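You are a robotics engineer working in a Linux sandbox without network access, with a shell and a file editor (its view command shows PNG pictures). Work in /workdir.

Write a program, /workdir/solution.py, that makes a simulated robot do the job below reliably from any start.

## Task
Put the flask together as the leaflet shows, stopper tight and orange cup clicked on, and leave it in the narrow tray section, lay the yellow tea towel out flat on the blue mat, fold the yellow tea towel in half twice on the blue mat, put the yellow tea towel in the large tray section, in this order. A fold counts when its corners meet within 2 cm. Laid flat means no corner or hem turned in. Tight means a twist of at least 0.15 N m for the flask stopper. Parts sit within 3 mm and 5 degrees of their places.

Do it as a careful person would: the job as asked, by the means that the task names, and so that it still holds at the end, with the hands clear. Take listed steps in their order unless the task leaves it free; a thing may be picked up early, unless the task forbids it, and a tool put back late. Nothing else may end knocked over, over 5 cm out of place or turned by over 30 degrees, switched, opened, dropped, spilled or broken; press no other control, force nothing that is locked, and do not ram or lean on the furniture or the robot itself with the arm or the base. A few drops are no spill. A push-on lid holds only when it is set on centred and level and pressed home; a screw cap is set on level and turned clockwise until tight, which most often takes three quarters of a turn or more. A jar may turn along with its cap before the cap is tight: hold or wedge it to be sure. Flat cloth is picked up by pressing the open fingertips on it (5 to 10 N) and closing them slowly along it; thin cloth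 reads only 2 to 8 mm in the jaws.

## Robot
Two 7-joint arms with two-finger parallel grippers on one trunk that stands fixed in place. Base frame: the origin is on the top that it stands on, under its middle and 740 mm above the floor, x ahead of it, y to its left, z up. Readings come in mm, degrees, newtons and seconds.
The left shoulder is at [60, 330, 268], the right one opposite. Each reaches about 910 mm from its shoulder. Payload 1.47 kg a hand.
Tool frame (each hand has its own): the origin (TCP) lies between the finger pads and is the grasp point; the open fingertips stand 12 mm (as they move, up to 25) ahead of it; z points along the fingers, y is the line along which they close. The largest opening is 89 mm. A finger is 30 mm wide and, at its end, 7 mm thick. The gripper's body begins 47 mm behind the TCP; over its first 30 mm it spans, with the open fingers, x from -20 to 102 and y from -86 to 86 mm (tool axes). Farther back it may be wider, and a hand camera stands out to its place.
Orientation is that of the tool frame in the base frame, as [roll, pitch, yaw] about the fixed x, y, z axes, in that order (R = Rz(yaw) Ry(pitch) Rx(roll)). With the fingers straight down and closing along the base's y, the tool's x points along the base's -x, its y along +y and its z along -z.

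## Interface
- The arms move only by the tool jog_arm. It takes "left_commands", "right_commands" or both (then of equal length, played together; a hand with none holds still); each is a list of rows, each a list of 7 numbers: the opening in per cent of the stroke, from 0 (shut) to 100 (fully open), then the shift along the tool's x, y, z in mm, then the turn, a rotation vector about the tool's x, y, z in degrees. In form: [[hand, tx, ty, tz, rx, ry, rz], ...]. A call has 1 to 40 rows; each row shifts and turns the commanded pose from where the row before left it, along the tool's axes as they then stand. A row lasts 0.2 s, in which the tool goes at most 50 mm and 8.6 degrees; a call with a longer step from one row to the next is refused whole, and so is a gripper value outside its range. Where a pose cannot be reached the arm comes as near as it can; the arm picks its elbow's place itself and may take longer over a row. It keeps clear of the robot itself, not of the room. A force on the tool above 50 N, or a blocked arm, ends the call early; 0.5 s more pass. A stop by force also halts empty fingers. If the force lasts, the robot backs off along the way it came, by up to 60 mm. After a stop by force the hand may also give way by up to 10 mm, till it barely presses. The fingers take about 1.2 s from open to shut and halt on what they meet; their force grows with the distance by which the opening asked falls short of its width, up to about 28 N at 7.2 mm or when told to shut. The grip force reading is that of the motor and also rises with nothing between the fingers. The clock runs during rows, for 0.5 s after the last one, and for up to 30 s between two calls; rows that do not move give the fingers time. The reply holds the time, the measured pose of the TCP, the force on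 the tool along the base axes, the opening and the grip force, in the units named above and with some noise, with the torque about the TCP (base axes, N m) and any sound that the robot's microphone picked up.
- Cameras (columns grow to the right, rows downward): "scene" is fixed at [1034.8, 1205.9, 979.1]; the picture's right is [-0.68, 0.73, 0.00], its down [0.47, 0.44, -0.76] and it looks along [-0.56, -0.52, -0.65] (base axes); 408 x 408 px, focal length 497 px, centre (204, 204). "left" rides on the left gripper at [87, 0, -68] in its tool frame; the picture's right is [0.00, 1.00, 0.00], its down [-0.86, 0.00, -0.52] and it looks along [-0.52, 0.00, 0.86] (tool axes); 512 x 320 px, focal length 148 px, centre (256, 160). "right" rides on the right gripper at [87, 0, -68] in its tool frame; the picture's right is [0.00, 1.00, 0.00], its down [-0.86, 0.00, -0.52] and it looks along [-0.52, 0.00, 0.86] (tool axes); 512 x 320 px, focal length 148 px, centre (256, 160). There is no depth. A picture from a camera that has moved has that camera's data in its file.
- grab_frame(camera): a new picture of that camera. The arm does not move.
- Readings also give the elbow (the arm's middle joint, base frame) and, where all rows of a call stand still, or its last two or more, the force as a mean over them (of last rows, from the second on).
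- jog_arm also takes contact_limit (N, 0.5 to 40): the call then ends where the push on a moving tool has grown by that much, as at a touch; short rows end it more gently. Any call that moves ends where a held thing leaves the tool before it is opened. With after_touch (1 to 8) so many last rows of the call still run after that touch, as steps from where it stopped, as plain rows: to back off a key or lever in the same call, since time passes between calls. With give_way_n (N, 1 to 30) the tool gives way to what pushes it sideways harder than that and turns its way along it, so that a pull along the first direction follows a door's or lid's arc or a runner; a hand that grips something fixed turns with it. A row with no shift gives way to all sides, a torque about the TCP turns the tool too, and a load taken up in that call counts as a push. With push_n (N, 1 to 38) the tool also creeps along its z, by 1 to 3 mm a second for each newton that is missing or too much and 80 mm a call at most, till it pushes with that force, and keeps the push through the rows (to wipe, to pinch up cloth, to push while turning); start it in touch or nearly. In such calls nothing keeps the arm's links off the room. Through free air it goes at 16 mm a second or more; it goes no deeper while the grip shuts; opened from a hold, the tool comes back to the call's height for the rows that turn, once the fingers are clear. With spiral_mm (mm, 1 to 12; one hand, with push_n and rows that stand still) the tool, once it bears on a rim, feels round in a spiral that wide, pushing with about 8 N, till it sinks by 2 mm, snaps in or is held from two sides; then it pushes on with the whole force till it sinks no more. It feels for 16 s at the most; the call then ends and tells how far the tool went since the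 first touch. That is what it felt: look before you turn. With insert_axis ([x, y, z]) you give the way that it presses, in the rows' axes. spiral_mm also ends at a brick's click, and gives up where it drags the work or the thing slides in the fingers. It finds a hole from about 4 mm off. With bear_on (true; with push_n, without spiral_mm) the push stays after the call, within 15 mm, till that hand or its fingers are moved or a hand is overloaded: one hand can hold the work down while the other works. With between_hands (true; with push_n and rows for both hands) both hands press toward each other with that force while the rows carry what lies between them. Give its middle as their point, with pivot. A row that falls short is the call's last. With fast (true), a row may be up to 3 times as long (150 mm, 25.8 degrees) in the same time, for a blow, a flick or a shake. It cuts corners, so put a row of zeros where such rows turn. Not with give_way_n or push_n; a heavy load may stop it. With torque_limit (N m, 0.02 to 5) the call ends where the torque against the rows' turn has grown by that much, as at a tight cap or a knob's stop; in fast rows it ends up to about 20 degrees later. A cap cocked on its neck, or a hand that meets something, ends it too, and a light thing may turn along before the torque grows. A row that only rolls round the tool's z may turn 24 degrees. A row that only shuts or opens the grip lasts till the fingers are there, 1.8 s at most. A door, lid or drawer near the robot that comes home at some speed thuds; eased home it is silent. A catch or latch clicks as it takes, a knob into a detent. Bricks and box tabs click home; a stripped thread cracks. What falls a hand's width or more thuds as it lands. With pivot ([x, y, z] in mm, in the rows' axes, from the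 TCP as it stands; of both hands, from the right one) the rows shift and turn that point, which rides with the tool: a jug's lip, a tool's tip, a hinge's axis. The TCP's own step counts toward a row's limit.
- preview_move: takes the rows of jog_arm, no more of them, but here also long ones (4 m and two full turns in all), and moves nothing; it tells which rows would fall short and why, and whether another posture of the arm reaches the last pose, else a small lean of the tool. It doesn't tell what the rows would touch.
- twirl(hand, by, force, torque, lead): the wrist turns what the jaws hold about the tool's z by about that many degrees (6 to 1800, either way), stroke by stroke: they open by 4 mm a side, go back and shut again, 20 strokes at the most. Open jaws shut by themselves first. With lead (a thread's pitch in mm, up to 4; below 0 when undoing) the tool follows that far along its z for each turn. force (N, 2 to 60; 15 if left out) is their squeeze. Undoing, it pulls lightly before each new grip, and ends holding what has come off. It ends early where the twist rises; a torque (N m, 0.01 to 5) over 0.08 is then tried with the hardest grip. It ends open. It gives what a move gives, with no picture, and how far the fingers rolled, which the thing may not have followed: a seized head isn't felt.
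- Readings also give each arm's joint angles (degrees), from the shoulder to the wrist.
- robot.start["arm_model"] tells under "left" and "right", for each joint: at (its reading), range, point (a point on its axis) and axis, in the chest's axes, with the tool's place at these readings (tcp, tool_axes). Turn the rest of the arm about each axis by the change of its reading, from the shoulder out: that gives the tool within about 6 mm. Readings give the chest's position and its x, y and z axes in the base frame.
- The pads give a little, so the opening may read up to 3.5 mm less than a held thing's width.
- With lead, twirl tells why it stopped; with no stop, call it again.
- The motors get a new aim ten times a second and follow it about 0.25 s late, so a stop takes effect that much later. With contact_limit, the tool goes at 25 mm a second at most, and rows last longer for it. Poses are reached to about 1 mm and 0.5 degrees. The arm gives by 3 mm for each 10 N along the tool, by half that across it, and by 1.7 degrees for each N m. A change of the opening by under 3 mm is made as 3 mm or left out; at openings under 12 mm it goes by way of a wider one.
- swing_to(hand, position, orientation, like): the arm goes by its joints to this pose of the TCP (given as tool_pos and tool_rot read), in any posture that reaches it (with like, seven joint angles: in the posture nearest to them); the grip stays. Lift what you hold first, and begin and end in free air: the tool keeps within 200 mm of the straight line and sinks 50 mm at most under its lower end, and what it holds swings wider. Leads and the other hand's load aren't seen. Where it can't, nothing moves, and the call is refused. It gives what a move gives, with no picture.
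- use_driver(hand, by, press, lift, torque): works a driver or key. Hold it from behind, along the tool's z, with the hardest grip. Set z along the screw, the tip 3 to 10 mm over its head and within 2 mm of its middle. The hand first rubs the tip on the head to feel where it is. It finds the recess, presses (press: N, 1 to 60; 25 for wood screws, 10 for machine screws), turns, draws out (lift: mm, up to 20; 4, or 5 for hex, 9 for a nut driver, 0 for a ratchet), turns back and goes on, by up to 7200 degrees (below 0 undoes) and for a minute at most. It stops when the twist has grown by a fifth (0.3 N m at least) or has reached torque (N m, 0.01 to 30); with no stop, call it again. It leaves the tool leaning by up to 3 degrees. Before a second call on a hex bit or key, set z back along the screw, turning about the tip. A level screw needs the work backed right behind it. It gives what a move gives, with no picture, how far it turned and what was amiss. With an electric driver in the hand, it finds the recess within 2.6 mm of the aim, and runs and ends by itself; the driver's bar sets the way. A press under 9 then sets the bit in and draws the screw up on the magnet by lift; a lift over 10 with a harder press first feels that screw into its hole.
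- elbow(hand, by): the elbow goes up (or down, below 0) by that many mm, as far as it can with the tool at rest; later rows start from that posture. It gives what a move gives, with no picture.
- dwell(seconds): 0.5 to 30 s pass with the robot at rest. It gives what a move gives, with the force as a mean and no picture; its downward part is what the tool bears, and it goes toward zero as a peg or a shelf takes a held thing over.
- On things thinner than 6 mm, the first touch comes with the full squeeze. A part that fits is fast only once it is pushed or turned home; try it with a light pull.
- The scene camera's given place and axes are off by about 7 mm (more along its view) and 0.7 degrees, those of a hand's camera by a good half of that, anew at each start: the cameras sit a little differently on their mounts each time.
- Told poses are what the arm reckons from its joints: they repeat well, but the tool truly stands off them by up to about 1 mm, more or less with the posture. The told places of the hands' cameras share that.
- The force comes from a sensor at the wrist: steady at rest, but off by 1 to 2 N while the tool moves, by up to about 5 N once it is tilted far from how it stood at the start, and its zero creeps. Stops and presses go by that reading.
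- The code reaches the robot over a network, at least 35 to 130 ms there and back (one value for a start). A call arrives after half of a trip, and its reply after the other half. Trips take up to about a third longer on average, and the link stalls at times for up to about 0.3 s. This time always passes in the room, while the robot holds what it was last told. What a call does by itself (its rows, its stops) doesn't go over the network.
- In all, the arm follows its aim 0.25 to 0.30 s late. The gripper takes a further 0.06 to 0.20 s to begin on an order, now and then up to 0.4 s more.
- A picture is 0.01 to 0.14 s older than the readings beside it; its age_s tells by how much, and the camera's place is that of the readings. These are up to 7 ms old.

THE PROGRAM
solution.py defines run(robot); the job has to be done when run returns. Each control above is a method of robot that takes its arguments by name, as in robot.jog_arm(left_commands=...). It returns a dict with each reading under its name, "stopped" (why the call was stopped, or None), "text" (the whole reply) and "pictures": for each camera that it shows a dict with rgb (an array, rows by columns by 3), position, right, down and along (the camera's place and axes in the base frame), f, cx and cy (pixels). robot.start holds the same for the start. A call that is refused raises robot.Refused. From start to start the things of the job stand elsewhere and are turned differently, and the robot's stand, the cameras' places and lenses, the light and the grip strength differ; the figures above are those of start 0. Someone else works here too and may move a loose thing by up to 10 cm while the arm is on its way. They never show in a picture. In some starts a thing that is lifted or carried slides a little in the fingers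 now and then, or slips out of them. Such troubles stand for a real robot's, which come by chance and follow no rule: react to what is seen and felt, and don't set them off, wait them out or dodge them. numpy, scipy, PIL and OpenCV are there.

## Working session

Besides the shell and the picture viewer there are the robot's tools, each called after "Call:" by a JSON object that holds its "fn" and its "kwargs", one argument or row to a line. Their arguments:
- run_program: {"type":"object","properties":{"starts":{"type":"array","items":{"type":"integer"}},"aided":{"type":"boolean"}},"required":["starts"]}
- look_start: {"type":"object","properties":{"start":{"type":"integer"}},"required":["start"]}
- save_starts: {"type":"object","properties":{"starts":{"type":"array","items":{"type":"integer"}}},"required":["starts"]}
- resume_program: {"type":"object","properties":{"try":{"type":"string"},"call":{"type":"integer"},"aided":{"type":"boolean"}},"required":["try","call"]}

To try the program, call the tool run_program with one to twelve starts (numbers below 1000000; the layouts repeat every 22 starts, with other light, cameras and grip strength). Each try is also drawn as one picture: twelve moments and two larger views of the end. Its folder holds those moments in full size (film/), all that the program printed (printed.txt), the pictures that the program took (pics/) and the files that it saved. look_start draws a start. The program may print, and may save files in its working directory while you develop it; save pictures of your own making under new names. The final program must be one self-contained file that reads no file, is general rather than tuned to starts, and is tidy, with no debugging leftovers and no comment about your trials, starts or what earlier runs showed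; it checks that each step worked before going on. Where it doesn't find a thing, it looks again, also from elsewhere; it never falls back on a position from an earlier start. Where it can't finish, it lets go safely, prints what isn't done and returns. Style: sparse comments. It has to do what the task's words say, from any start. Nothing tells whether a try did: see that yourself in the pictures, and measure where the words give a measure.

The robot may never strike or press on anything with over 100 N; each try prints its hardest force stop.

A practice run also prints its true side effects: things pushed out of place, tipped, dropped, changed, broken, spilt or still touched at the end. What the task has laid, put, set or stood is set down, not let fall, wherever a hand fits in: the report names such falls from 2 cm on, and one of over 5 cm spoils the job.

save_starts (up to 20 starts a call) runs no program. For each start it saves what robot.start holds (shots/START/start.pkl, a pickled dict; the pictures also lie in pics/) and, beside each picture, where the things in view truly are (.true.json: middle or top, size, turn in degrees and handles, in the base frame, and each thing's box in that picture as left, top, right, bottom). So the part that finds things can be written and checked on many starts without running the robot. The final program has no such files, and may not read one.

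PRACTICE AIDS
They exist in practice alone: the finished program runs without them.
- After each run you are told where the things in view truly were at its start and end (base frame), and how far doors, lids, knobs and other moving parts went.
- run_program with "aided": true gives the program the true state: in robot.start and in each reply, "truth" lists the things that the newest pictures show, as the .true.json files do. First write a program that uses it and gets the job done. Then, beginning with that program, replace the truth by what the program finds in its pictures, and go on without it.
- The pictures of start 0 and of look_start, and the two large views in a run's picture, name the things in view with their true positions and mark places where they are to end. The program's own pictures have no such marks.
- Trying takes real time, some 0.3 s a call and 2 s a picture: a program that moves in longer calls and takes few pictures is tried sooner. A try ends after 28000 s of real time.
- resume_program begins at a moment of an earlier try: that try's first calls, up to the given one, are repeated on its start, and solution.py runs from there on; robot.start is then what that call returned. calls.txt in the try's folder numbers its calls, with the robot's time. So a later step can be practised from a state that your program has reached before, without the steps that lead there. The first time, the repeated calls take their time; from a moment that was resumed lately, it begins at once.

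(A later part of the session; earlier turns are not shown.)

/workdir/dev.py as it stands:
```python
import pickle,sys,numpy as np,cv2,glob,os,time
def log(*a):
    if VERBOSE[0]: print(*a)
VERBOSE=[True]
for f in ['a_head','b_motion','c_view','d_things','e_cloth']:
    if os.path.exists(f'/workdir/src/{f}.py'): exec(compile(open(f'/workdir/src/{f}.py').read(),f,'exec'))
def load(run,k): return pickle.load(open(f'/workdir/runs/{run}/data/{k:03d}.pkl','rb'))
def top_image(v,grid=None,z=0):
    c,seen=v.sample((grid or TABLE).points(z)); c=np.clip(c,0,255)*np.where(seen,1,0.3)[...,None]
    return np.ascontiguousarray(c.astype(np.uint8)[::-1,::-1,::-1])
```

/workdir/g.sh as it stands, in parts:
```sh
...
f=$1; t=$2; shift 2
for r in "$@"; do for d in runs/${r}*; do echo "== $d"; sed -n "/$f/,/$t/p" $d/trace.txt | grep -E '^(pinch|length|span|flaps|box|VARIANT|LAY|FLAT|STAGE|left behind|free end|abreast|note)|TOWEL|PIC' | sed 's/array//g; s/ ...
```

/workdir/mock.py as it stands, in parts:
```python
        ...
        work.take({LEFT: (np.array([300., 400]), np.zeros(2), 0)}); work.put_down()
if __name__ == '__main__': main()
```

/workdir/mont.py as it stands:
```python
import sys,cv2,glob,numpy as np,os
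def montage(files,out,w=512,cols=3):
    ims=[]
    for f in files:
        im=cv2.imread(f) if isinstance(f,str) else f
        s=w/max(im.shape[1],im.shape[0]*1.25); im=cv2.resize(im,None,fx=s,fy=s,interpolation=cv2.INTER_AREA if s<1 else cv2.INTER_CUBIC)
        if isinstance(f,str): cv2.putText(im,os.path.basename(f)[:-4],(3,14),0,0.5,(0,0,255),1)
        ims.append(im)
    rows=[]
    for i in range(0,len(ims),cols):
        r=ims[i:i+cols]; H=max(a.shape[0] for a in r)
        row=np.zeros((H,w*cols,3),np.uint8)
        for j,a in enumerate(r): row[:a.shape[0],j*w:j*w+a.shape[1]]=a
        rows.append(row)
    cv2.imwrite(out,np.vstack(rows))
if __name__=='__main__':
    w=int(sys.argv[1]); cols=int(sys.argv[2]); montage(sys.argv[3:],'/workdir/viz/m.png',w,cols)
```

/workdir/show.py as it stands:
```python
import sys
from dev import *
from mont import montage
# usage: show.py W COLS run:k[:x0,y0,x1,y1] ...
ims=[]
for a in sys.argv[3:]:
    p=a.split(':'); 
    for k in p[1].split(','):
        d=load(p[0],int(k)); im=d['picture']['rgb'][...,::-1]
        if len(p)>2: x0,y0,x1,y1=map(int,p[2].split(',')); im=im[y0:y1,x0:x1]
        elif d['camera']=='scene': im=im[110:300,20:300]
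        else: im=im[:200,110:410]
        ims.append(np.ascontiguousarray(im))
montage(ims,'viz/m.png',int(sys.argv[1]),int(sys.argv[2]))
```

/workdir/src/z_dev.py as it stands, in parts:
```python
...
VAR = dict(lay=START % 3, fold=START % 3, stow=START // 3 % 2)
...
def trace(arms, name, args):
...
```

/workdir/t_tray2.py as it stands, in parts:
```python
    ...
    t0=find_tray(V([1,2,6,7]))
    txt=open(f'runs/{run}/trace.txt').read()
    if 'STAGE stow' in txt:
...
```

Call:
{"fn": "run_program", "kwargs": {
  "starts": [33,34,35,36,37,38,39,40,41,42,43,44],
  "aided": true
}}

```text
start 33: the program ran to its end; ended at 887 s after 407 calls; force stops 0; side effects: none; picture: runs/047_start33/film.png
truly, at the start (base frame, mm): narrow tray section top [174.0, 823.0, 6.0], turned 89.0 degrees; flask body middle [131.0, 649.0, 68.0], turned 99.0 degrees; tea strainer middle [407.0, 676.0, 21.0], turned -167.0 degrees; white cup middle [321.0, 642.0, 20.0], turned 55.0 degrees; flask stopper middle [414.0, 596.0, 16.0], turned 168.0 degrees; orange cup middle [236.0, 632.0, 26.0], turned 90.0 degrees; yellow tea towel middle [265.0, 394.0, 18.0], its own corners [[315.0, 359.0, 2.0], [261.0, 300.0, 2.0], [253.0, 391.0, 51.0], [295.0, 577.0, 2.0]], 30% lying open; blue mat top [267.0, 327.0, 1.0], turned 90.0 degrees; large tray section top [343.0, 819.0, 6.0], turned 89.0 degrees; flask leaflet middle [-61.0, 664.0, 133.0], turned 86.0 degrees; green shorts middle [281.0, -72.0, 30.0], its own corners (two of the hem, then the upper outer ends) [[232.0, -30.0, 1.0], [252.0, -138.0, 1.0], [270.0, -158.0, 35.0], [178.0, -68.0, 2.0]], the middle of its top edge [308.0, -154.0, 49.0], 23% lying open; picnic tray middle [301.0, 820.0, 14.0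], turned 89.0 degrees
truly, at the end (base frame, mm): narrow tray section top [174.0, 823.0, 6.0], turned 89.0 degrees; flask body middle [175.0, 871.0, 74.0], turned 105.0 degrees; orange cup middle [175.0, 871.0, 144.0], turned 91.0 degrees; yellow tea towel middle [362.0, 329.0, 3.0], its own corners [[225.0, 106.0, 2.0], [497.0, 148.0, 12.0], [491.0, 545.0, 13.0], [216.0, 536.0, 2.0]], 97% lying open; blue mat top [267.0, 327.0, 1.0], turned 90.0 degrees; large tray section top [343.0, 819.0, 6.0], turned 89.0 degrees; green shorts middle [281.0, -72.0, 30.0], its own corners (two of the hem, then the upper outer ends) [[232.0, -30.0, 1.0], [252.0, -138.0, 1.0], [270.0, -158.0, 35.0], [178.0, -68.0, 2.0]], the middle of its top edge [308.0, -154.0, 49.0], 24% lying open; flask leaflet middle [-61.0, 664.0, 133.0], turned 86.0 degrees; picnic tray middle [301.0, 820.0, 14.0], turned 89.0 degrees; folded beige shorts middle [286.0, -433.0, 24.0], turned 91.0 degrees; folded blue shorts middle [294.0, -430.0, 8.0], turned 89.0 degrees
Towel:

start 34: the program ran to its end; ended at 882 s after 443 calls; force stops 0; side effects: none; picture: runs/047_start34/film.png
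truly, at the start (base frame, mm): narrow tray section top [135.0, 767.0, 6.0], turned 92.0 degrees; flask body middle [128.0, 595.0, 68.0], turned -129.0 degrees; tea strainer middle [470.0, 622.0, 21.0], turned 179.0 degrees; white cup middle [325.0, 591.0, 20.0], turned 90.0 degrees; flask stopper middle [404.0, 615.0, 16.0], turned 105.0 degrees; orange cup middle [227.0, 599.0, 26.0], turned 65.0 degrees; yellow tea towel middle [309.0, 352.0, 22.0], its own corners [[358.0, 311.0, 2.0], [261.0, 276.0, 2.0], [333.0, 340.0, 49.0], [401.0, 507.0, 2.0]], 28% lying open; blue mat top [267.0, 277.0, 1.0], turned 90.0 degrees; large tray section top [304.0, 774.0, 6.0], turned 92.0 degrees; flask leaflet middle [-52.0, 670.0, 133.0], turned 86.0 degrees; picnic tray middle [262.0, 772.0, 14.0], turned 92.0 degrees; green shorts middle [281.0, -122.0, 30.0], its own corners (two of the hem, then the upper outer ends) [[232.0, -80.0, 1.0], [252.0, -188.0, 1.0], [270.0, -208.0, 35.0], [178.0, -118.0, 2.0]], the middle of its top edge [308.0, -204.0, 49.0], 23% lying open
truly, at the end (base frame, mm): narrow tray section top [135.0, 767.0, 6.0], turned 92.0 degrees; flask body middle [133.0, 813.0, 74.0], turned -135.0 degrees; orange cup middle [133.0, 813.0, 144.0], turned 33.0 degrees; yellow tea towel middle [369.0, 774.0, 25.0], its own corners [[427.0, 731.0, 42.0], [492.0, 812.0, 1.0], [419.0, 651.0, 15.0], [457.0, 758.0, 21.0]], 26% lying open; blue mat top [267.0, 277.0, 1.0], turned 90.0 degrees; large tray section top [304.0, 774.0, 6.0], turned 92.0 degrees; picnic tray middle [262.0, 772.0, 14.0], turned 92.0 degrees; green shorts middle [281.0, -122.0, 30.0], its own corners (two of the hem, then the upper outer ends) [[232.0, -80.0, 1.0], [252.0, -188.0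, 1.0], [270.0, -208.0, 35.0], [178.0, -118.0, 2.0]], the middle of its top edge [308.0, -204.0, 49.0], 23% lying open; flask leaflet middle [-52.0, 670.0, 133.0], turned 86.0 degrees; long divider middle [172.0, 1111.0, 27.0], turned 180.0 degrees
Towel:

start 35: the program ran to its end; ended at 802 s after 363 calls; force stops 0; side effects: none; picture: runs/047_start35/film.png
truly, at the start (base frame, mm): narrow tray section top [175.0, 823.0, 6.0], turned 93.0 degrees; flask body middle [120.0, 658.0, 68.0], turned -94.0 degrees; tea strainer middle [450.0, 644.0, 21.0], turned -120.0 degrees; white cup middle [319.0, 632.0, 20.0], turned 102.0 degrees; flask stopper middle [393.0, 649.0, 16.0], turned 77.0 degrees; orange cup middle [201.0, 645.0, 26.0], turned 98.0 degrees; yellow tea towel middle [289.0, 390.0, 20.0], its own corners [[330.0, 377.0, 2.0], [289.0, 297.0, 3.0], [311.0, 383.0, 42.0], [320.0, 551.0, 2.0]], 26% lying open; blue mat top [267.0, 327.0, 1.0], turned 90.0 degrees; large tray section top [344.0, 832.0, 6.0], turned 93.0 degrees; flask leaflet middle [-86.0, 649.0, 133.0], turned 90.0 degrees; green shorts middle [281.0, -72.0, 30.0], its own corners (two of the hem, then the upper outer ends) [[232.0, -30.0, 1.0], [252.0, -138.0, 1.0], [270.0, -158.0, 35.0], [178.0, -68.0, 2.0]], the middle of its top edge [308.0, -154.0, 49.0], 23% lying open; picnic tray middle [302.0, 830.0, 14.0], turned 93.0 degrees
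truly, at the end (base frame, mm): narrow tray section top [175.0, 823.0, 6.0], turned 93.0 degrees; flask body middle [175.0, 870.0, 74.0], turned -105.0 degrees; orange cup middle [175.0, 870.0, 144.0], turned 99.0 degrees; yellow tea towel middle [313.0, 412.0, 11.0], its own corners [[259.0, 433.0, 28.0], [189.0, 575.0, 8.0], [355.0, 251.0, 11.0], [379.0, 198.0, 2.0]], 45% lying open; blue mat top [267.0, 327.0, 1.0], turned 90.0 degrees; large tray section top [344.0, 832.0, 6.0], turned 93.0 degrees; green shorts middle [281.0, -72.0, 30.0], its own corners (two of the hem, then the upper outer ends) [[232.0, -30.0, 1.0], [252.0, -138.0, 1.0], [270.0, -158.0, 35.0], [178.0, -68.0, 2.0]], the middle of its top edge [308.0, -154.0, 49.0], 23% lying open; folded beige shorts middle [286.0, -433.0, 24.0], turned 91.0 degrees; folded blue shorts middle [294.0, -430.0, 8.0], turned 89.0 degrees
Towel:

start 36: the program ran to its end; ended at 822 s after 377 calls; force stops 0; side effects: none; picture: runs/047_start36/film.png
truly, at the start (base frame, mm): narrow tray section top [149.0, 790.0, 6.0], turned 90.0 degrees; flask body middle [136.0, 625.0, 68.0], turned -32.0 degrees; tea strainer middle [458.0, 636.0, 21.0], turned 97.0 degrees; white cup middle [309.0, 632.0, 20.0], turned 91.0 degrees; flask stopper middle [373.0, 637.0, 16.0], turned -154.0 degrees; orange cup middle [237.0, 623.0, 26.0], turned 172.0 degrees; yellow tea towel middle [284.0, 381.0, 22.0], its own corners [[330.0, 365.0, 2.0], [276.0, 287.0, 2.0], [311.0, 390.0, 53.0], [295.0, 526.0, 2.0]], 24% lying open; blue mat top [267.0, 327.0, 1.0], turned 90.0 degrees; large tray section top [318.0, 790.0, 6.0], turned 90.0 degrees; flask leaflet middle [-78.0, 678.0, 133.0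], turned 90.0 degrees; green shorts middle [281.0, -72.0, 30.0], its own corners (two of the hem, then the upper outer ends) [[232.0, -30.0, 1.0], [252.0, -138.0, 1.0], [270.0, -158.0, 35.0], [178.0, -68.0, 2.0]], the middle of its top edge [308.0, -154.0, 49.0], 23% lying open; picnic tray middle [276.0, 790.0, 14.0], turned 90.0 degrees
truly, at the end (base frame, mm): narrow tray section top [149.0, 790.0, 6.0], turned 90.0 degrees; flask body middle [150.0, 833.0, 74.0], turned -45.0 degrees; orange cup middle [150.0, 833.0, 144.0], turned -128.0 degrees; yellow tea towel middle [288.0, 377.0, 10.0], its own corners [[325.0, 141.0, 2.0], [431.0, 301.0, 19.0], [199.0, 634.0, 3.0], [388.0, 426.0, 9.0]], 46% lying open; blue mat top [267.0, 327.0, 1.0], turned 90.0 degrees; large tray section top [318.0, 790.0, 6.0], turned 90.0 degrees; green shorts middle [281.0, -72.0, 30.0], its own corners (two of the hem, then the upper outer ends) [[232.0, -30.0, 1.0], [252.0, -138.0, 1.0], [270.0, -158.0, 35.0], [178.0, -68.0, 2.0]], the middle of its top edge [308.0, -154.0, 49.0], 23% lying open; folded beige shorts middle [286.0, -433.0, 24.0], turned 91.0 degrees; folded blue shorts middle [294.0, -430.0, 8.0], turned 89.0 degrees
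Towel:

start 37: the program ran to its end; ended at 968 s after 489 calls; force stops 0; side effects: none; picture: runs/047_start37/film.png
truly, at the start (base frame, mm): narrow tray section top [158.0, 829.0, 6.0], turned 84.0 degrees; flask body middle [135.0, 643.0, 68.0], turned 93.0 degrees; tea strainer middle [480.0, 614.0, 21.0], turned 31.0 degrees; white cup middle [318.0, 637.0, 20.0], turned 96.0 degrees; flask stopper middle [390.0, 653.0, 16.0], turned 177.0 degrees; orange cup middle [231.0, 635.0, 26.0], turned 93.0 degrees; yellow tea towel middle [231.0, 423.0, 21.0], its own corners [[259.0, 395.0, 2.0], [186.0, 344.0, 2.0], [239.0, 411.0, 42.0], [272.0, 566.0, 2.0]], 23% lying open; blue mat top [267.0, 327.0, 1.0], turned 90.0 degrees; large tray section top [326.0, 812.0, 6.0], turned 84.0 degrees; flask leaflet middle [-47.0, 656.0, 133.0], turned 93.0 degrees; green shorts middle [281.0, -72.0, 30.0], its own corners (two of the hem, then the upper outer ends) [[232.0, -30.0, 1.0], [252.0, -138.0, 1.0], [270.0, -158.0, 35.0], [178.0, -68.0, 2.0]], the middle of its top edge [308.0, -154.0, 49.0], 23% lying open; picnic tray middle [284.0, 816.0, 14.0], turned 84.0 degrees
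truly, at the end (base frame, mm): narrow tray section top [158.0, 829.0, 6.0], turned 84.0 degrees; flask body middle [163.0, 875.0, 74.0], turned 94.0 degrees; orange cup middle [163.0, 875.0, 144.0], turned 93.0 degrees; yellow tea towel middle [336.0, 812.0, 12.0], its own corners [[437.0, 743.0, 31.0], [436.0, 750.0, 21.0], [403.0, 720.0, 21.0], [423.0, 727.0, 20.0]], 27% lying open; blue mat top [267.0, 327.0, 1.0], turned 90.0 degrees; large tray section top [326.0, 812.0, 6.0], turned 84.0 degrees; picnic tray middle [284.0, 816.0, 14.0], turned 84.0 degrees; green shorts middle [281.0, -72.0, 30.0], its own corners (two of the hem, then the upper outer ends) [[232.0, -30.0, 1.0], [252.0, -138.0, 1.0], [270.0, -158.0, 35.0], [178.0, -68.0, 2.0]], the middle of its top edge [308.0, -154.0, 49.0], 23% lying open; flask leaflet middle [-47.0, 656.0, 133.0], turned 93.0 degrees; folded beige shorts middle [286.0, -433.0, 24.0], turned 91.0 degrees; long divider middle [172.0, 1161.0, 27.0], turned 180.0 degrees; folded blue shorts middle [294.0, -430.0, 8.0], turned 89.0 degrees

start 38: the program ran to its end; ended at 787 s after 380 calls; force stops 0; side effects: none; picture: runs/047_start38/film.png
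truly, at the start (base frame, mm): narrow tray section top [138.0, 829.0, 6.0], turned 87.0 degrees; flask body middle [116.0, 644.0, 68.0], turned -44.0 degrees; tea strainer middle [450.0, 677.0, 21.0], turned 90.0 degrees; white cup middle [338.0, 649.0, 20.0], turned 99.0 degrees; flask stopper middle [408.0, 594.0, 16.0], turned 120.0 degrees; orange cup middle [224.0, 640.0, 26.0], turned 88.0 degrees; yellow tea towel middle [269.0, 352.0, 21.0], its own corners [[315.0, 305.0, 3.0], [224.0, 270.0, 4.0], [270.0, 329.0, 55.0], [381.0, 471.0, 2.0]], 25% lying open; blue mat top [267.0, 327.0, 1.0], turned 90.0 degrees; large tray section top [307.0, 821.0, 6.0], turned 87.0 degrees; flask leaflet middle [-52.0, 699.0, 133.0], turned 87.0 degrees; green shorts middle [281.0, -72.0, 30.0], its own corners (two of the hem, then the upper outer ends) [[232.0, -30.0, 1.0], [252.0, -138.0, 1.0], [270.0, -158.0, 35.0], [178.0, -68.0, 2.0]], the middle of its top edge [308.0, -154.0, 49.0], 23% lying open; picnic tray middle [265.0, 823.0, 14.0], turned 87.0 degrees
truly, at the end (base frame, mm): narrow tray section top [138.0, 829.0, 6.0], turned 87.0 degrees; flask body middle [142.0, 876.0, 74.0], turned -45.0 degrees; orange cup middle [142.0, 876.0, 144.0], turned 83.0 degrees; yellow tea towel middle [272.0, 463.0, 19.0], its own corners [[268.0, 354.0, 19.0], [236.0, 384.0, 15.0], [161.0, 566.0, 7.0], [344.0, 397.0, 14.0]], 21% lying open; blue mat top [267.0, 327.0, 1.0], turned 90.0 degrees; large tray section top [307.0, 821.0, 6.0], turned 87.0 degrees; green shorts middle [281.0, -72.0, 30.0], its own corners (two of the hem, then the upper outer ends) [[232.0, -30.0, 1.0], [252.0, -138.0, 1.0], [270.0, -158.0, 35.0], [178.0, -68.0, 2.0]], the middle of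 its top edge [308.0, -154.0, 49.0], 23% lying open; folded beige shorts middle [286.0, -433.0, 24.0], turned 91.0 degrees; folded blue shorts middle [294.0, -430.0, 8.0], turned 89.0 degrees
Towel:

start 39: the program ran to its end; ended at 826 s after 397 calls; force stops 0; side effects: none; picture: runs/047_start39/film.png
truly, at the start (base frame, mm): narrow tray section top [172.0, 830.0, 6.0], turned 88.0 degrees; flask body middle [128.0, 652.0, 68.0], turned -20.0 degrees; tea strainer middle [414.0, 673.0, 21.0], turned -101.0 degrees; white cup middle [287.0, 634.0, 20.0], turned 95.0 degrees; flask stopper middle [380.0, 619.0, 16.0], turned -177.0 degrees; orange cup middle [213.0, 640.0, 26.0], turned 89.0 degrees; yellow tea towel middle [282.0, 376.0, 18.0], its own corners [[333.0, 358.0, 2.0], [281.0, 281.0, 2.0], [179.0, 363.0, 2.0], [316.0, 547.0, 2.0]], 30% lying open; blue mat top [267.0, 327.0, 1.0], turned 90.0 degrees; large tray section top [341.0, 824.0, 6.0], turned 88.0 degrees; flask leaflet middle [-51.0, 660.0, 133.0], turned 89.0 degrees; green shorts middle [281.0, -72.0, 30.0], its own corners (two of the hem, then the upper outer ends) [[232.0, -30.0, 1.0], [252.0, -138.0, 1.0], [270.0, -158.0, 35.0], [178.0, -68.0, 2.0]], the middle of its top edge [308.0, -154.0, 49.0], 23% lying open; picnic tray middle [299.0, 825.0, 14.0], turned 88.0 degrees
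truly, at the end (base frame, mm): narrow tray section top [172.0, 830.0, 6.0], turned 88.0 degrees; flask body middle [178.0, 879.0, 74.0], turned -15.0 degrees; orange cup middle [178.0, 879.0, 144.0], turned 89.0 degrees; yellow tea towel middle [386.0, 507.0, 11.0], its own corners [[439.0, 503.0, 6.0], [430.0, 612.0, 5.0], [442.0, 556.0, 4.0], [443.0, 551.0, 3.0]], 24% lying open; blue mat top [267.0, 327.0, 1.0], turned 90.0 degrees; large tray section top [341.0, 824.0, 6.0], turned 88.0 degrees; green shorts middle [281.0, -72.0, 30.0], its own corners (two of the hem, then the upper outer ends) [[232.0, -30.0, 1.0], [252.0, -138.0, 1.0], [270.0, -158.0, 35.0], [178.0, -68.0, 2.0]], the middle of its top edge [308.0, -154.0, 49.0], 23% lying open; folded beige shorts middle [286.0, -433.0, 24.0], turned 91.0 degrees; folded blue shorts middle [294.0, -430.0, 8.0], turned 89.0 degrees
Towel:

start 40: the program ran to its end; ended at 850 s after 396 calls; force stops 0; side effects: none; picture: runs/047_start40/film.png
truly, at the start (base frame, mm): narrow tray section top [142.0, 826.0, 6.0], turned 91.0 degrees; flask body middle [112.0, 646.0, 68.0], turned 37.0 degrees; tea strainer middle [464.0, 669.0, 21.0], turned 69.0 degrees; white cup middle [414.0, 608.0, 21.0], turned -88.0 degrees; flask stopper middle [344.0, 643.0, 16.0], turned -1.0 degrees; orange cup middle [259.0, 636.0, 26.0], turned 91.0 degrees; yellow tea towel middle [291.0, 354.0, 21.0], its own corners [[334.0, 321.0, 2.0], [238.0, 284.0, 2.0], [261.0, 337.0, 66.0], [382.0, 510.0, 2.0]], 27% lying open; blue mat top [267.0, 327.0, 1.0], turned 90.0 degrees; large tray section top [311.0, 829.0, 6.0], turned 91.0 degrees; green shorts middle [281.0, -72.0, 30.0], its own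 corners (two of the hem, then the upper outer ends) [[232.0, -30.0, 1.0], [252.0, -138.0, 1.0], [270.0, -158.0, 35.0], [178.0, -68.0, 2.0]], the middle of its top edge [308.0, -154.0, 49.0], 23% lying open
truly, at the end (base frame, mm): narrow tray section top [142.0, 826.0, 6.0], turned 91.0 degrees; flask body middle [143.0, 873.0, 74.0], turned 42.0 degrees; orange cup middle [143.0, 873.0, 144.0], turned 91.0 degrees; yellow tea towel middle [286.0, 433.0, 18.0], its own corners [[193.0, 538.0, 2.0], [212.0, 403.0, 7.0], [305.0, 466.0, 3.0], [416.0, 267.0, 18.0]], 27% lying open; blue mat top [267.0, 327.0, 1.0], turned 90.0 degrees; large tray section top [311.0, 829.0, 6.0], turned 91.0 degrees; green shorts middle [281.0, -72.0, 30.0], its own corners (two of the hem, then the upper outer ends) [[232.0, -30.0, 1.0], [252.0, -138.0, 1.0], [270.0, -158.0, 35.0], [178.0, -68.0, 2.0]], the middle of its top edge [308.0, -154.0, 49.0], 23% lying open; folded beige shorts middle [286.0, -433.0, 24.0], turned 91.0 degrees; folded blue shorts middle [294.0, -430.0, 8.0], turned 89.0 degrees
Towel:

start 41: the program ran to its end; ended at 839 s after 396 calls; force stops 0; side effects: none; picture: runs/047_start41/film.png
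truly, at the start (base frame, mm): narrow tray section top [158.0, 763.0, 6.0], turned 92.0 degrees; flask body middle [145.0, 584.0, 68.0], turned -56.0 degrees; tea strainer middle [328.0, 618.0, 21.0], turned 49.0 degrees; white cup middle [462.0, 594.0, 20.0], turned -23.0 degrees; flask stopper middle [364.0, 556.0, 16.0], turned 92.0 degrees; orange cup middle [261.0, 597.0, 26.0], turned 0.0 degrees; yellow tea towel middle [277.0, 322.0, 17.0], its own corners [[305.0, 285.0, 2.0], [222.0, 251.0, 2.0], [173.0, 357.0, 2.0], [409.0, 437.0, 2.0]], 32% lying open; blue mat top [267.0, 277.0, 1.0], turned 90.0 degrees; large tray section top [326.0, 767.0, 6.0], turned 92.0 degrees; green shorts middle [281.0, -122.0, 30.0], its own corners (two of the hem, then the upper outer ends) [[232.0, -80.0, 1.0], [252.0, -188.0, 1.0], [270.0, -208.0, 35.0], [178.0, -118.0, 2.0]], the middle of its top edge [308.0, -204.0, 49.0], 23% lying open
truly, at the end (base frame, mm): narrow tray section top [158.0, 763.0, 6.0], turned 92.0 degrees; flask body middle [158.0, 805.0, 74.0], turned -55.0 degrees; orange cup middle [158.0, 805.0, 144.0], turned 60.0 degrees; yellow tea towel middle [355.0, 767.0, 14.0], its own corners [[443.0, 694.0, 32.0], [451.0, 707.0, 34.0], [443.0, 727.0, 43.0], [434.0, 712.0, 10.0]], 26% lying open; blue mat top [267.0, 277.0, 1.0], turned 90.0 degrees; large tray section top [326.0, 767.0, 6.0], turned 92.0 degrees; picnic tray middle [284.0, 766.0, 14.0], turned 92.0 degrees; green shorts middle [281.0, -122.0, 30.0], its own corners (two of the hem, then the upper outer ends) [[232.0, -80.0, 1.0], [252.0, -188.0, 1.0], [270.0, -208.0, 35.0], [178.0, -118.0, 2.0]], the middle of its top edge [308.0, -204.0, 49.0], 23% lying open; flask leaflet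 middle [-47.0, 622.0, 133.0], turned 91.0 degrees; long divider middle [172.0, 1111.0, 27.0], turned 180.0 degrees
Towel:

start 42: the program ran to its end; ended at 840 s after 392 calls; force stops 0; side effects: none; picture: runs/047_start42/film.png
truly, at the start (base frame, mm): narrow tray section top [145.0, 821.0, 6.0], turned 91.0 degrees; flask body middle [145.0, 660.0, 68.0], turned 76.0 degrees; tea strainer middle [459.0, 668.0, 21.0], turned -154.0 degrees; white cup middle [307.0, 633.0, 20.0], turned 93.0 degrees; flask stopper middle [381.0, 658.0, 16.0], turned 87.0 degrees; orange cup middle [236.0, 643.0, 26.0], turned 85.0 degrees; yellow tea towel middle [281.0, 424.0, 18.0], its own corners [[301.0, 397.0, 2.0], [241.0, 341.0, 2.0], [296.0, 432.0, 42.0], [291.0, 579.0, 2.0]], 29% lying open; blue mat top [267.0, 327.0, 1.0], turned 90.0 degrees; large tray section top [314.0, 826.0, 6.0], turned 91.0 degrees; flask leaflet middle [-72.0, 688.0, 133.0], turned 87.0 degrees; picnic tray middle [272.0, 824.0, 14.0], turned 91.0 degrees; green shorts middle [281.0, -72.0, 30.0], its own corners (two of the hem, then the upper outer ends) [[232.0, -30.0, 1.0], [252.0, -138.0, 1.0], [270.0, -158.0, 35.0], [178.0, -68.0, 2.0]], the middle of its top edge [308.0, -154.0, 49.0], 23% lying open
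truly, at the end (base frame, mm): narrow tray section top [145.0, 821.0, 6.0], turned 91.0 degrees; flask body middle [145.0, 869.0, 74.0], turned 74.0 degrees; orange cup middle [145.0, 869.0, 144.0], turned 79.0 degrees; yellow tea towel middle [312.0, 396.0, 11.0], its own corners [[284.0, 351.0, 3.0], [220.0, 578.0, 47.0], [398.0, 287.0, 18.0], [398.0, 287.0, 2.0]], 42% lying open; blue mat top [267.0, 327.0, 1.0], turned 90.0 degrees; large tray section top [314.0, 826.0, 6.0], turned 91.0 degrees; green shorts middle [281.0, -72.0, 30.0], its own corners (two of the hem, then the upper outer ends) [[232.0, -30.0, 1.0], [252.0, -138.0, 1.0], [270.0, -158.0, 35.0], [178.0, -68.0, 2.0]], the middle of its top edge [308.0, -154.0, 49.0], 23% lying open; folded beige shorts middle [286.0, -433.0, 24.0], turned 91.0 degrees; folded blue shorts middle [294.0, -430.0, 8.0], turned 89.0 degrees
Towel:

start 43: the program ran to its end; ended at 798 s after 341 calls; force stops 0; side effects: none; picture: runs/047_start43/film.png
truly, at the start (base frame, mm): narrow tray section top [153.0, 820.0, 6.0], turned 92.0 degrees; flask body middle [124.0, 654.0, 68.0], turned -93.0 degrees; tea strainer middle [464.0, 656.0, 21.0], turned 147.0 degrees; white cup middle [303.0, 662.0, 20.0], turned -167.0 degrees; flask stopper middle [384.0, 611.0, 16.0], turned 38.0 degrees; orange cup middle [214.0, 650.0, 26.0], turned -109.0 degrees; yellow tea towel middle [288.0, 377.0, 17.0], its own corners [[332.0, 346.0, 2.0], [266.0, 285.0, 2.0], [205.0, 333.0, 10.0], [284.0, 527.0, 2.0]], 30% lying open; blue mat top [267.0, 327.0, 1.0], turned 90.0 degrees; large tray section top [322.0, 826.0, 6.0], turned 92.0 degrees; flask leaflet middle [-45.0, 664.0, 133.0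], turned 87.0 degrees; green shorts middle [281.0, -72.0, 30.0], its own corners (two of the hem, then the upper outer ends) [[232.0, -30.0, 1.0], [252.0, -138.0, 1.0], [270.0, -158.0, 35.0], [178.0, -68.0, 2.0]], the middle of its top edge [308.0, -154.0, 49.0], 23% lying open; picnic tray middle [280.0, 825.0, 14.0], turned 92.0 degrees
truly, at the end (base frame, mm): narrow tray section top [153.0, 820.0, 6.0], turned 92.0 degrees; flask body middle [149.0, 864.0, 74.0], turned -105.0 degrees; orange cup middle [149.0, 864.0, 144.0], turned -59.0 degrees; yellow tea towel middle [296.0, 384.0, 13.0], its own corners [[280.0, 511.0, 2.0], [201.0, 469.0, 21.0], [398.0, 209.0, 24.0], [342.0, 168.0, 2.0]], 42% lying open; blue mat top [267.0, 327.0, 1.0], turned 90.0 degrees; large tray section top [322.0, 826.0, 6.0], turned 92.0 degrees; green shorts middle [281.0, -72.0, 30.0], its own corners (two of the hem, then the upper outer ends) [[232.0, -30.0, 1.0], [252.0, -138.0, 1.0], [270.0, -158.0, 35.0], [178.0, -68.0, 2.0]], the middle of its top edge [308.0, -154.0, 49.0], 23% lying open; folded beige shorts middle [286.0, -433.0, 24.0], turned 91.0 degrees; folded blue shorts middle [294.0, -430.0, 8.0], turned 89.0 degrees
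Towel:

start 44: the program ran to its end; ended at 812 s after 388 calls; force stops 0; side effects: none; picture: runs/047_start44/film.png
truly, at the start (base frame, mm): narrow tray section top [136.0, 811.0, 6.0], turned 91.0 degrees; flask body middle [148.0, 599.0, 69.0], turned 172.0 degrees; tea strainer middle [475.0, 618.0, 21.0], turned 49.0 degrees; white cup middle [315.0, 630.0, 20.0], turned 86.0 degrees; flask stopper middle [421.0, 658.0, 16.0], turned 103.0 degrees; orange cup middle [236.0, 651.0, 26.0], turned 92.0 degrees; yellow tea towel middle [268.0, 377.0, 19.0], its own corners [[317.0, 342.0, 2.0], [230.0, 299.0, 2.0], [272.0, 347.0, 39.0], [307.0, 548.0, 2.0]], 26% lying open; blue mat top [267.0, 327.0, 1.0], turned 90.0 degrees; large tray section top [305.0, 814.0, 6.0], turned 91.0 degrees; flask leaflet middle [-54.0, 677.0, 133.0], turned 88.0 degrees; green shorts middle [281.0, -72.0, 30.0], its own corners (two of the hem, then the upper outer ends) [[232.0, -30.0, 1.0], [252.0, -138.0, 1.0], [270.0, -158.0, 35.0], [178.0, -68.0, 2.0]], the middle of its top edge [308.0, -154.0, 49.0], 23% lying open; picnic tray middle [263.0, 813.0, 14.0], turned 91.0 degrees
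truly, at the end (base frame, mm): narrow tray section top [136.0, 811.0, 6.0], turned 91.0 degrees; flask body middle [135.0, 854.0, 74.0], turned 165.0 degrees; orange cup middle [135.0, 854.0, 144.0], turned 155.0 degrees; yellow tea towel middle [312.0, 820.0, 12.0], its own corners [[417.0, 769.0, 17.0], [403.0, 739.0, 31.0], [424.0, 750.0, 13.0], [412.0, 769.0, 9.0]], 28% lying open; blue mat top [267.0, 327.0, 1.0], turned 90.0 degrees; large tray section top [305.0, 814.0, 6.0], turned 91.0 degrees; picnic tray middle [263.0, 813.0, 14.0], turned 91.0 degrees; green shorts middle [281.0, -72.0, 30.0], its own corners (two of the hem, then the upper outer ends) [[232.0, -30.0, 1.0], [252.0, -138.0, 1.0], [270.0, -158.0, 35.0], [178.0, -68.0, 2.0]], the middle of its top edge [308.0, -154.0, 49.0], 23% lying open; flask leaflet middle [-54.0, 677.0, 133.0], turned 88.0 degrees; folded beige shorts middle [286.0, -433.0, 24.0], turned 91.0 degrees; long divider middle [172.0, 1161.0, 27.0], turned 180.0 degrees; folded blue shorts middle [294.0, -430.0, 8.0], turned 89.0 degrees
```

```bash
cd /workdir
cat > ev.py <<'EOF'
"""compact history of a run: ev.py spread|fold runs..."""
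import re,sys,ast,glob,numpy as np
def events(run):
    ev=[]; pic=None
    for l in open(f'{run}/trace.txt'):
        l=l.strip().replace('np.float64','').replace('array','')
        if l.startswith('PIC'): pic=int(l.split()[1])
        elif l.startswith('TOWEL'):
            m=re.match(r'TOWEL (\[\[.*\]\]) ([\d.]+) ([\d.]+)',l); ev.append(('T',pic,np.array(ast.literal_eval(m[1])),float(m[2]),float(m[3])))
        elif l.startswith('['):
            if 'left the tool' in l: ev.append(('LOST',l[:14]))
            if 'passed its limit' in l: ev.append(('FORCE',l[:14]))
        elif l: ev.append((l.split()[0],l))
    return ev
def spread(run):
    out=''; on=False; last=None; pend=None
    for e in events(run):
        if e[0]=='STAGE': on='spread' in e[1]; out+=' || ' if on else ''
        if not on: continue
        if e[0]=='T':
            last=e
            if pend: out+='%s=%.2f(P%d) '%(pend,e[3],e[1]); pend=None
        if e[0]=='length':
            m=re.findall(r'c(\d)@(\d+)',e[1]); out+='%d[%s%s] '%(float(e[1].split()[1]),*[a if int(b)<45 else '-' for a,b in m])
        if e[0]=='flaps': out+='M '
        if e[0]=='LAY': pend='L'+e[1].split()[1]
        if e[0]=='VARIANT' and pend=='L-1': pend+='v'+e[1].split()[2]
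        if e[0] in('LOST','FORCE','FLAT'): out+=e[0]+' '
        if e[0]=='note' and 'hems' in e[1]: out+='g'+','.join(re.findall(r'\]\), (-?\d+)\)',e[1]))+' '
        if e[0]=='note' and 'iron' in e[1]: out+='i '
    print(run[-2:],out)
def fold(run):
    on=False; prev=None; print('==',run)
    for e in events(run):
        if e[0]=='FLAT': print(' flat P%d'%last[1],last[2].tolist(),last[3])
        if e[0]=='T': last=e
        if e[0]=='STAGE': on='spread' not in e[1]; continue
        if not on: continue
        if e[0]=='T':
            c=e[2]
            if prev is not None and np.abs(c-prev).max()<=1: continue
            prev=c; d=[np.linalg.norm(c[i,:2]-c[j,:2]) for i in range(4) for j in range(i)]
            d=[round(v) for v in d if v<150]
            print('  P%d'%e[1],' | '.join('%d %d %d'%tuple(p) for p in c),' ',max(d) if len(d)==6 else d)
        elif e[0]=='pinch': print('  pinch w',re.findall(r'\]\), ([\d.]+)',e[1]))
        elif e[0] in('VARIANT','LOST','FORCE') or 'DONE' in e[1] or 'refused' in e[1]: print('  ',e[1])
if __name__=='__main__':
    for a in sys.argv[2:]:
        for run in sorted(glob.glob(f'runs/{a}*')): globals()[sys.argv[1]](run)
EOF
python3 ev.py spread 047
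```

```text
33  || LOST 473[31] 420[-3] 455[20] 379[--] 457[-1] 459[13] 415[-3] 476[31] M L1=0.76(P38) L-1v1=0.88(P39) g11,0,11,4 i i g9,1,14,7 L1=0.93(P46) 
34  || 490[31] M L1=0.90(P37) L-1v2=0.99(P38) g0,7,1,4 i L1=0.96(P43) L-1v0=0.99(P44) L1=0.97(P45) L-1v1=0.96(P46) g1,6,3,4 FLAT  || 
35  || 410[-1] 443[-3] 502[20] M 523[20] M L1=0.41(P35) 457[-2] 430[-0] 436[-2] 434[-0] 441[13] 
36  || 470[-1] M L1=0.47(P30) 464[-3] 422[3-] 448[-3] 443[-1] 412[-2] 421[-0] 478[20] M L1=0.84(P40) 501[20] 
37  || 474[-0] M L1=0.56(P37) 470[-0] LOST 456[-0] 472[-2] M LOST L1=0.80(P43) L-1v2=1.00(P44) g0,9,4,7 i g1,9,4,7 FLAT 
38  || 512[31] M L1=0.97(P30) L-1v0=0.95(P31) g1,0,3,4 FLAT  || 366[-3] 419[--] 304[--] 
39  || 469[3-] M L1=0.55(P30) 462[--] 416[-1] 462[-2] 495[20] M L1=0.83(P36) L-1v1=0.97(P37) g0,6,6,4 FLAT  || 
40  || LOST 333[13] 462[-1] 406[03] 473[3-] M L1=0.92(P33) L-1v2=0.99(P34) g5,1,4,8 i g5,3,4,1 FLAT  || 368[-3] 451[31] 374[03] 
41  || 436[-1] 462[-3] 429[-1] 448[1-] 454[-0] 512[02] M L1=0.98(P35) L-1v0=0.96(P36) g6,3,5,4 FLAT  || 
42  || 466[31] M 447[--] 457[-3] 436[-2] 461[2-] 431[-3] 454[3-] 497[31] M L1=0.42(P49) 421[1-] 
43  || 441[-1] LOST 439[-3] 464[-0] 402[-2] 474[-2] M 437[--] 425[-0] 449[-2] 456[20] 439[-3] 
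44  || 433[31] LOST 428[-3] 477[-2] 486[20] M L1=0.82(P33) L-1v0=0.94(P34) g6,-2,8,8 i i g6,-1,8,6 FLAT 
```

```bash
cd /workdir; python3 ev.py fold 047
```

```text
== runs/047_start33
== runs/047_start34
 flat P48 [[167, 69, 2], [450, 77, 2], [436, 515, 2], [159, 495, 21]] 0.96
  pinch w ['2.4', '2.4']
  P49 436 59 6 | 444 73 5 | 424 510 8 | 455 496 2   [16, 34]
   VARIANT fold 2
  pinch w ['6.4']
  P52 452 456 27 | 458 464 33 | 423 511 9 | 454 496 2   62
  P53 454 485 21 | 460 492 16 | 423 511 7 | 455 496 2   42
  P54 454 487 18 | 460 492 16 | 423 511 7 | 455 496 2   42
  pinch w ['10.4']
  P59 451 458 80 | 353 481 2 | 307 471 2 | 439 414 30   145
  P60 500 734 13 | 504 853 -42 | 410 644 28 | 453 735 1   [119, 127, 47, 129, 101]
  P61 426 731 41 | 491 812 1 | 419 652 14 | 457 756 22   [104, 79, 40, 66, 111]
   VARIANT stow 0
  P62 427 731 42 | 492 812 1 | 419 651 15 | 457 758 21   [104, 80, 40, 64, 114]
== runs/047_start35
== runs/047_start36
== runs/047_start37
 flat P49 [[449, 562, 2], [170, 539, 2], [170, 118, 7], [466, 130, 5]] 1.0
  pinch w ['2.3', '2.3']
  P50 439 549 13 | 434 542 11 | 436 112 2 | 439 118 5   [9, 7]
   VARIANT fold 2
  pinch w ['7.5']
  P53 438 550 14 | 434 542 11 | 439 503 28 | 444 514 36   47
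  P54 438 549 15 | 435 544 10 | 441 539 18 | 446 545 15   11
  pinch w ['6.5']
  P60 433 496 60 | 410 487 57 | 451 515 103 | 441 508 80   50
  P61 479 735 3 | 470 758 8 | 498 717 42 | 493 724 20   50
  P62 437 743 31 | 436 750 21 | 403 720 21 | 423 727 20   45
   VARIANT stow 1
   note DONE
== runs/047_start38
 flat P33 [[445, 115, 2], [173, 118, 2], [175, 551, 2], [444, 552, 2]] 0.95
  pinch w ['2.9', '2.6']
  P34 425 117 6 | 433 112 11 | 448 547 15 | 423 553 2   [9, 26]
   VARIANT fold 0
  pinch w ['5.1']
  P37 440 515 30 | 448 518 34 | 453 546 10 | 423 553 3   43
  P38 442 540 8 | 452 536 11 | 453 546 10 | 424 553 2   33
  pinch w ['10.2']
  P44 415 511 76 | 428 511 92 | 438 490 41 | 425 488 56   31
  P45 493 775 17 | 489 761 34 | 461 753 9 | 466 763 3   39
  P46 404 759 23 | 392 748 12 | 426 747 22 | 422 751 14   34
   VARIANT stow 1
   note DONE
== runs/047_start39
 flat P39 [[166, 127, 21], [442, 133, 2], [440, 565, 2], [159, 552, 5]] 0.97
  pinch w ['2.3', '2.3']
  P40 441 114 2 | 440 124 4 | 443 554 6 | 442 550 5   [10, 4]
   VARIANT fold 1
  pinch w ['10.4']
  P43 433 387 17 | 440 533 23 | 443 554 6 | 442 550 5   [146, 21, 17, 4]
  P44 435 387 17 | 437 536 21 | 443 554 7 | 442 550 6   [149, 19, 15, 4]
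  P45 417 478 6 | 430 611 5 | 442 555 7 | 442 550 6   134
  P46 436 499 7 | 430 612 5 | 442 556 3 | 443 551 3   113
  P47 439 503 6 | 430 612 5 | 442 556 4 | 443 551 3   109
== runs/047_start40
 flat P39 [[461, 125, 2], [169, 121, 2], [159, 549, 2], [448, 554, 18]] 1.0
  pinch w ['2.9', '2.9']
  P40 437 120 13 | 439 121 13 | 439 554 12 | 439 548 21   [2, 6]
   VARIANT fold 2
  pinch w ['5.9']
  P43 435 495 22 | 428 487 23 | 441 554 10 | 440 550 18   68
  P44 425 535 35 | 431 506 41 | 441 554 10 | 440 550 18   49
  P45 430 550 16 | 436 549 16 | 441 554 9 | 443 551 12   13
  P46 429 575 3 | 425 593 1 | 442 554 8 | 444 552 9   45
== runs/047_start41
 flat P38 [[173, 485, 2], [457, 488, 2], [437, 50, 2], [167, 79, 2]] 0.96
  pinch w ['2.8', '2.3']
  P39 436 511 7 | 427 504 5 | 426 68 2 | 447 79 18   [11, 24]
   VARIANT fold 0
  pinch w ['3.9']
  P42 436 511 6 | 428 505 5 | 421 485 23 | 421 489 7   30
  P43 436 511 6 | 429 505 5 | 413 516 17 | 424 492 7   26
  P44 436 511 6 | 429 505 5 | 413 516 17 | 426 493 6   26
  pinch w ['3.2']
  P49 443 433 41 | 431 437 48 | 410 462 46 | 424 447 83   44
  P50 480 699 1 | 485 711 2 | 522 727 -11 | 498 713 22   50
  P51 443 694 32 | 451 707 34 | 443 727 43 | 434 712 10   33
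   VARIANT stow 0
== runs/047_start42
== runs/047_start43
== runs/047_start44
 flat P39 [[417, 83, 2], [136, 115, 14], [173, 530, 2], [440, 515, 2]] 0.94
  pinch w ['2.5', '2.0']
  P40 423 121 7 | 444 120 2 | 453 554 11 | 425 553 5   [21, 28]
   VARIANT fold 0
  pinch w ['4.0']
  P43 431 530 32 | 434 511 41 | 455 555 7 | 424 555 5   49
  P44 429 553 23 | 437 535 35 | 455 555 8 | 425 555 5   30
  P45 430 553 22 | 439 545 25 | 455 555 9 | 425 555 5   30
  P46 430 554 21 | 439 542 29 | 455 555 7 | 425 555 5   30
  pinch w ['10.8']
  P50 422 513 75 | 441 532 91 | 441 504 58 | 419 493 73   45
  P51 478 782 12 | 497 755 30 | 464 764 1 | 457 784 11   49
  P52 418 769 17 | 404 739 31 | 425 750 13 | 413 769 9   33
   VARIANT stow 1
   note DONE
```

```bash
cd /workdir; ls runs | tr '\n' ' ' | cut -c1-1500; for r in 040 041 042 043 044; do for d in runs/${r}_*; do echo == $d; grep -E "VARIANT bite|TOWEL|^pinch" $d/trace.txt | sed 's/.*TOWEL//; s/[][,]//g; s/array//; s/ d .*//' | uniq | cut -c1-110 | head -24; done; done | head -90; python3 show.py 500 4 047_start37:53,54,59,60,61,62,63 047_start38:47
```

```text
002_start1 004_start1 005_start1 006_start1 006_start2 006_start3 006_start4 007_start4 008_start2 008_start7 009_start0 009_start1 009_start10 009_start11 009_start2 009_start3 009_start4 009_start5 009_start6 009_start7 009_start8 009_start9 010_start1 010_start4 010_start7 011_start0 011_start2 011_start4 011_start5 012_start2 013_start2 014_start2 015_start2 016_start2 017_start2 018_start2 019_start2 020_start2 021_start2 022_start2 023_start2 024_start2 025_start2 026_start2 027_start2 028_start2 029_start2 030_start2 031_start2 032_start2 033_start2 034_start2 035_start12 035_start13 035_start14 035_start15 035_start16 035_start17 035_start18 035_start19 035_start20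 035_start21 036_start2 037_start2 038_start2 039_start2 040_start2 041_start2 042_start2 043_start2 044_start2 045_start22 045_start23 045_start24 045_start25 045_start26 045_start27 045_start28 045_start29 045_start30 045_start31 045_start32 046_start23 047_start33 047_start34 047_start35 047_start36 047_start37 047_start38 047_start39 047_start40 047_start41 047_start42 047_start43 047_start44 
== runs/040_start2
 444 554 11 438 547 21 438 555 7 442 553 9 0.26 23.0
pinch ('left' (368. 501.  24.) 12.4 'c1@83')
 439 430 140 440 401 144 426 444 124 433 438 134 0.12 146.0
 437 385 275 440 364 278 424 396 260 432 389 271 0.05 281.0
 266 748 259 202 776 271 363 584 2 403 653 1 0.16 280.0
 217 748 202 166 764 210 358 584 2 404 654 1 0.19 219.0
 322 752 53 294 749 100 358 584 2 404 654 1 0.2 100.0
 364 764 7 371 747 57 357 584 2 404 654 1 0.23 67.0
 364 764 7 373 743 50 357 584 2 404 654 1 0.24 65.0
 364 763 7 376 744 47 357 584 2 404 654 1 0.25 65.0
== runs/041_start2
VARIANT bite 72
 444 554 11 438 547 21 438 555 7 442 553 9 0.26 23.0
pinch ('left' (370. 481.  25.) 7.1 'c1@94')
 416 389 234 412 391 245 419 391 226 426 392 233 0.07 281.0
 413 357 232 411 360 243 417 363 225 424 364 230 0.07 281.0
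 413 507 2 412 511 23 434 503 2 435 505 3 0.21 68.0
VARIANT bite 72
 420 521 2 440 517 3 440 503 2 442 504 3 0.24 29.0
pinch ('left' (372. 453.  24.) 7.7 'c0@83')
 407 369 240 407 367 255 414 361 228 420 362 236 0.07 271.0
 409 367 238 408 365 252 417 358 227 423 360 237 0.07 271.0
 424 506 15 419 506 26 432 498 2 433 502 7 0.22 45.0
VARIANT bite 62
 431 514 2 435 517 2 433 499 2 436 500 4 0.24 33.0
pinch ('left' (371. 464.  24.) 9.2 'c2@71')
 417 361 228 419 366 234 420 348 232 420 348 236 0.07 271.0
 420 358 227 425 361 232 426 347 230 424 346 234 0.08 270.0
 427 517 14 431 515 20 432 511 16 426 507 18 0.2 49.0
 431 530 2 432 533 2 435 518 3 431 516 5 0.23 35.0
== runs/042_start2
VARIANT bite 64 0
 444 554 11 438 547 21 438 555 7 442 553 9 0.26 23.0
pinch ('left' (371. 489.  24.) 6.5 'c1@89')
 433 379 257 435 352 271 423 383 245 427 383 256 0.06 275.0
 435 390 40 424 349 57 431 392 29 431 397 39 0.2 64.0
 439 369 27 426 335 36 434 371 22 437 371 27 0.21 46.0
VARIANT bite 64 25
 432 317 10 431 316 2 431 350 21 432 327 11 0.26 24.0
pinch ('left' (359. 386.  25.) 4.4 'c2@80')
 425 489 260 385 474 223 429 507 257 430 496 255 0.06 260.0
 440 496 51 421 447 25 440 505 37 442 505 38 0.22 51.0
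 443 513 24 436 456 16 441 516 18 443 514 18 0.23 32.0
VARIANT bite 64 25
 445 517 6 441 505 25 443 519 3 446 517 4 0.24 26.0
pinch ('left' (375. 453.  24.) 7.1 'c1@84')
 439 333 253 431 295 272 433 341 247 439 335 250 0.06 275.0
 434 378 41 426 336 45 431 385 40 435 384 40 0.21 61.0
 434 367 37 426 327 29 430 371 34 436 368 35 0.23 49.0
VARIANT bite 64 0
 431 320 7 432 318 2 429 344 21 435 332 11 0.25 30.0
pinch ('left' (360. 388.  25.) 4.4 'c2@81')
 386 475 256 394 478 223 431 505 272 413 475 257 0.06 274.0
 399 438 46 400 439 25 443 484 60 433 448 50 0.19 63.0
 438 459 29 432 452 9 443 503 45 444 466 27 0.2 54.0
== runs/043_start2
VARIANT bite 74 6 8
 444 554 11 438 547 21 438 555 7 442 553 9 0.26 23.0
pinch ('left' (371. 410.  25.) 11.2 'c1@152')
 444 552 10 438 547 19 438 553 5 442 552 8 0.2 59.0
 434 512 76 433 525 93 429 491 73 436 493 78 0.06 264.0
 438 556 9 438 548 18 435 555 5 439 553 7 0.19 52.0
VARIANT bite 74 6 8
 435 555 9 435 535 17 434 555 6 438 553 8 0.24 28.0
pinch ('left' (367. 416.  24.) 7.7 'c1@136')
 436 555 9 434 538 17 435 555 5 439 552 8 0.18 68.0
 431 515 86 419 525 104 426 503 80 434 511 88 0.06 274.0
 444 551 9 435 534 16 436 548 4 442 549 7 0.19 63.0
VARIANT bite 64 6 8
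 436 538 14 433 497 17 434 546 6 440 543 8 0.25 37.0
pinch ('left' (368. 394.  25.) 8.0 'c1@122')
 437 536 10 434 501 19 433 544 6 439 540 8 0.2 65.0
 434 511 84 425 523 121 434 487 72 442 498 75 0.06 269.0
== runs/044_start2
VARIANT bite 74 11 10
 444 554 11 438 547 21 438 555 7 442 553 9 0.26 23.0
pinch ('left' (372. 411.  27.) 8.3 'c1@151')
 443 552 10 438 547 18 437 553 6 441 552 8 0.19 60.0
 434 518 78 432 529 89 430 497 74 438 504 77 0.05 265.0
 439 553 8 435 549 18 435 551 4 438 551 6 0.19 53.0
VARIANT bite 74 11 10
 439 553 8 435 549 18 435 551 4 439 551 6 0.24 26.0
pinch ('left' (369. 419.  24.) 10.9 'c1@145')
 441 564 8 436 559 18 436 561 4 440 562 6 0.2 57.0
 435 528 75 428 540 92 430 513 73 434 522 76 0.06 262.0
 441 562 9 440 549 18 437 561 5 440 562 7 0.2 50.0
VARIANT bite 64 11 10
 430 554 13 433 518 16 437 561 6 439 561 8 0.26 34.0
pinch ('left' (367. 397.  24.) 6.0 'c1@137')
```

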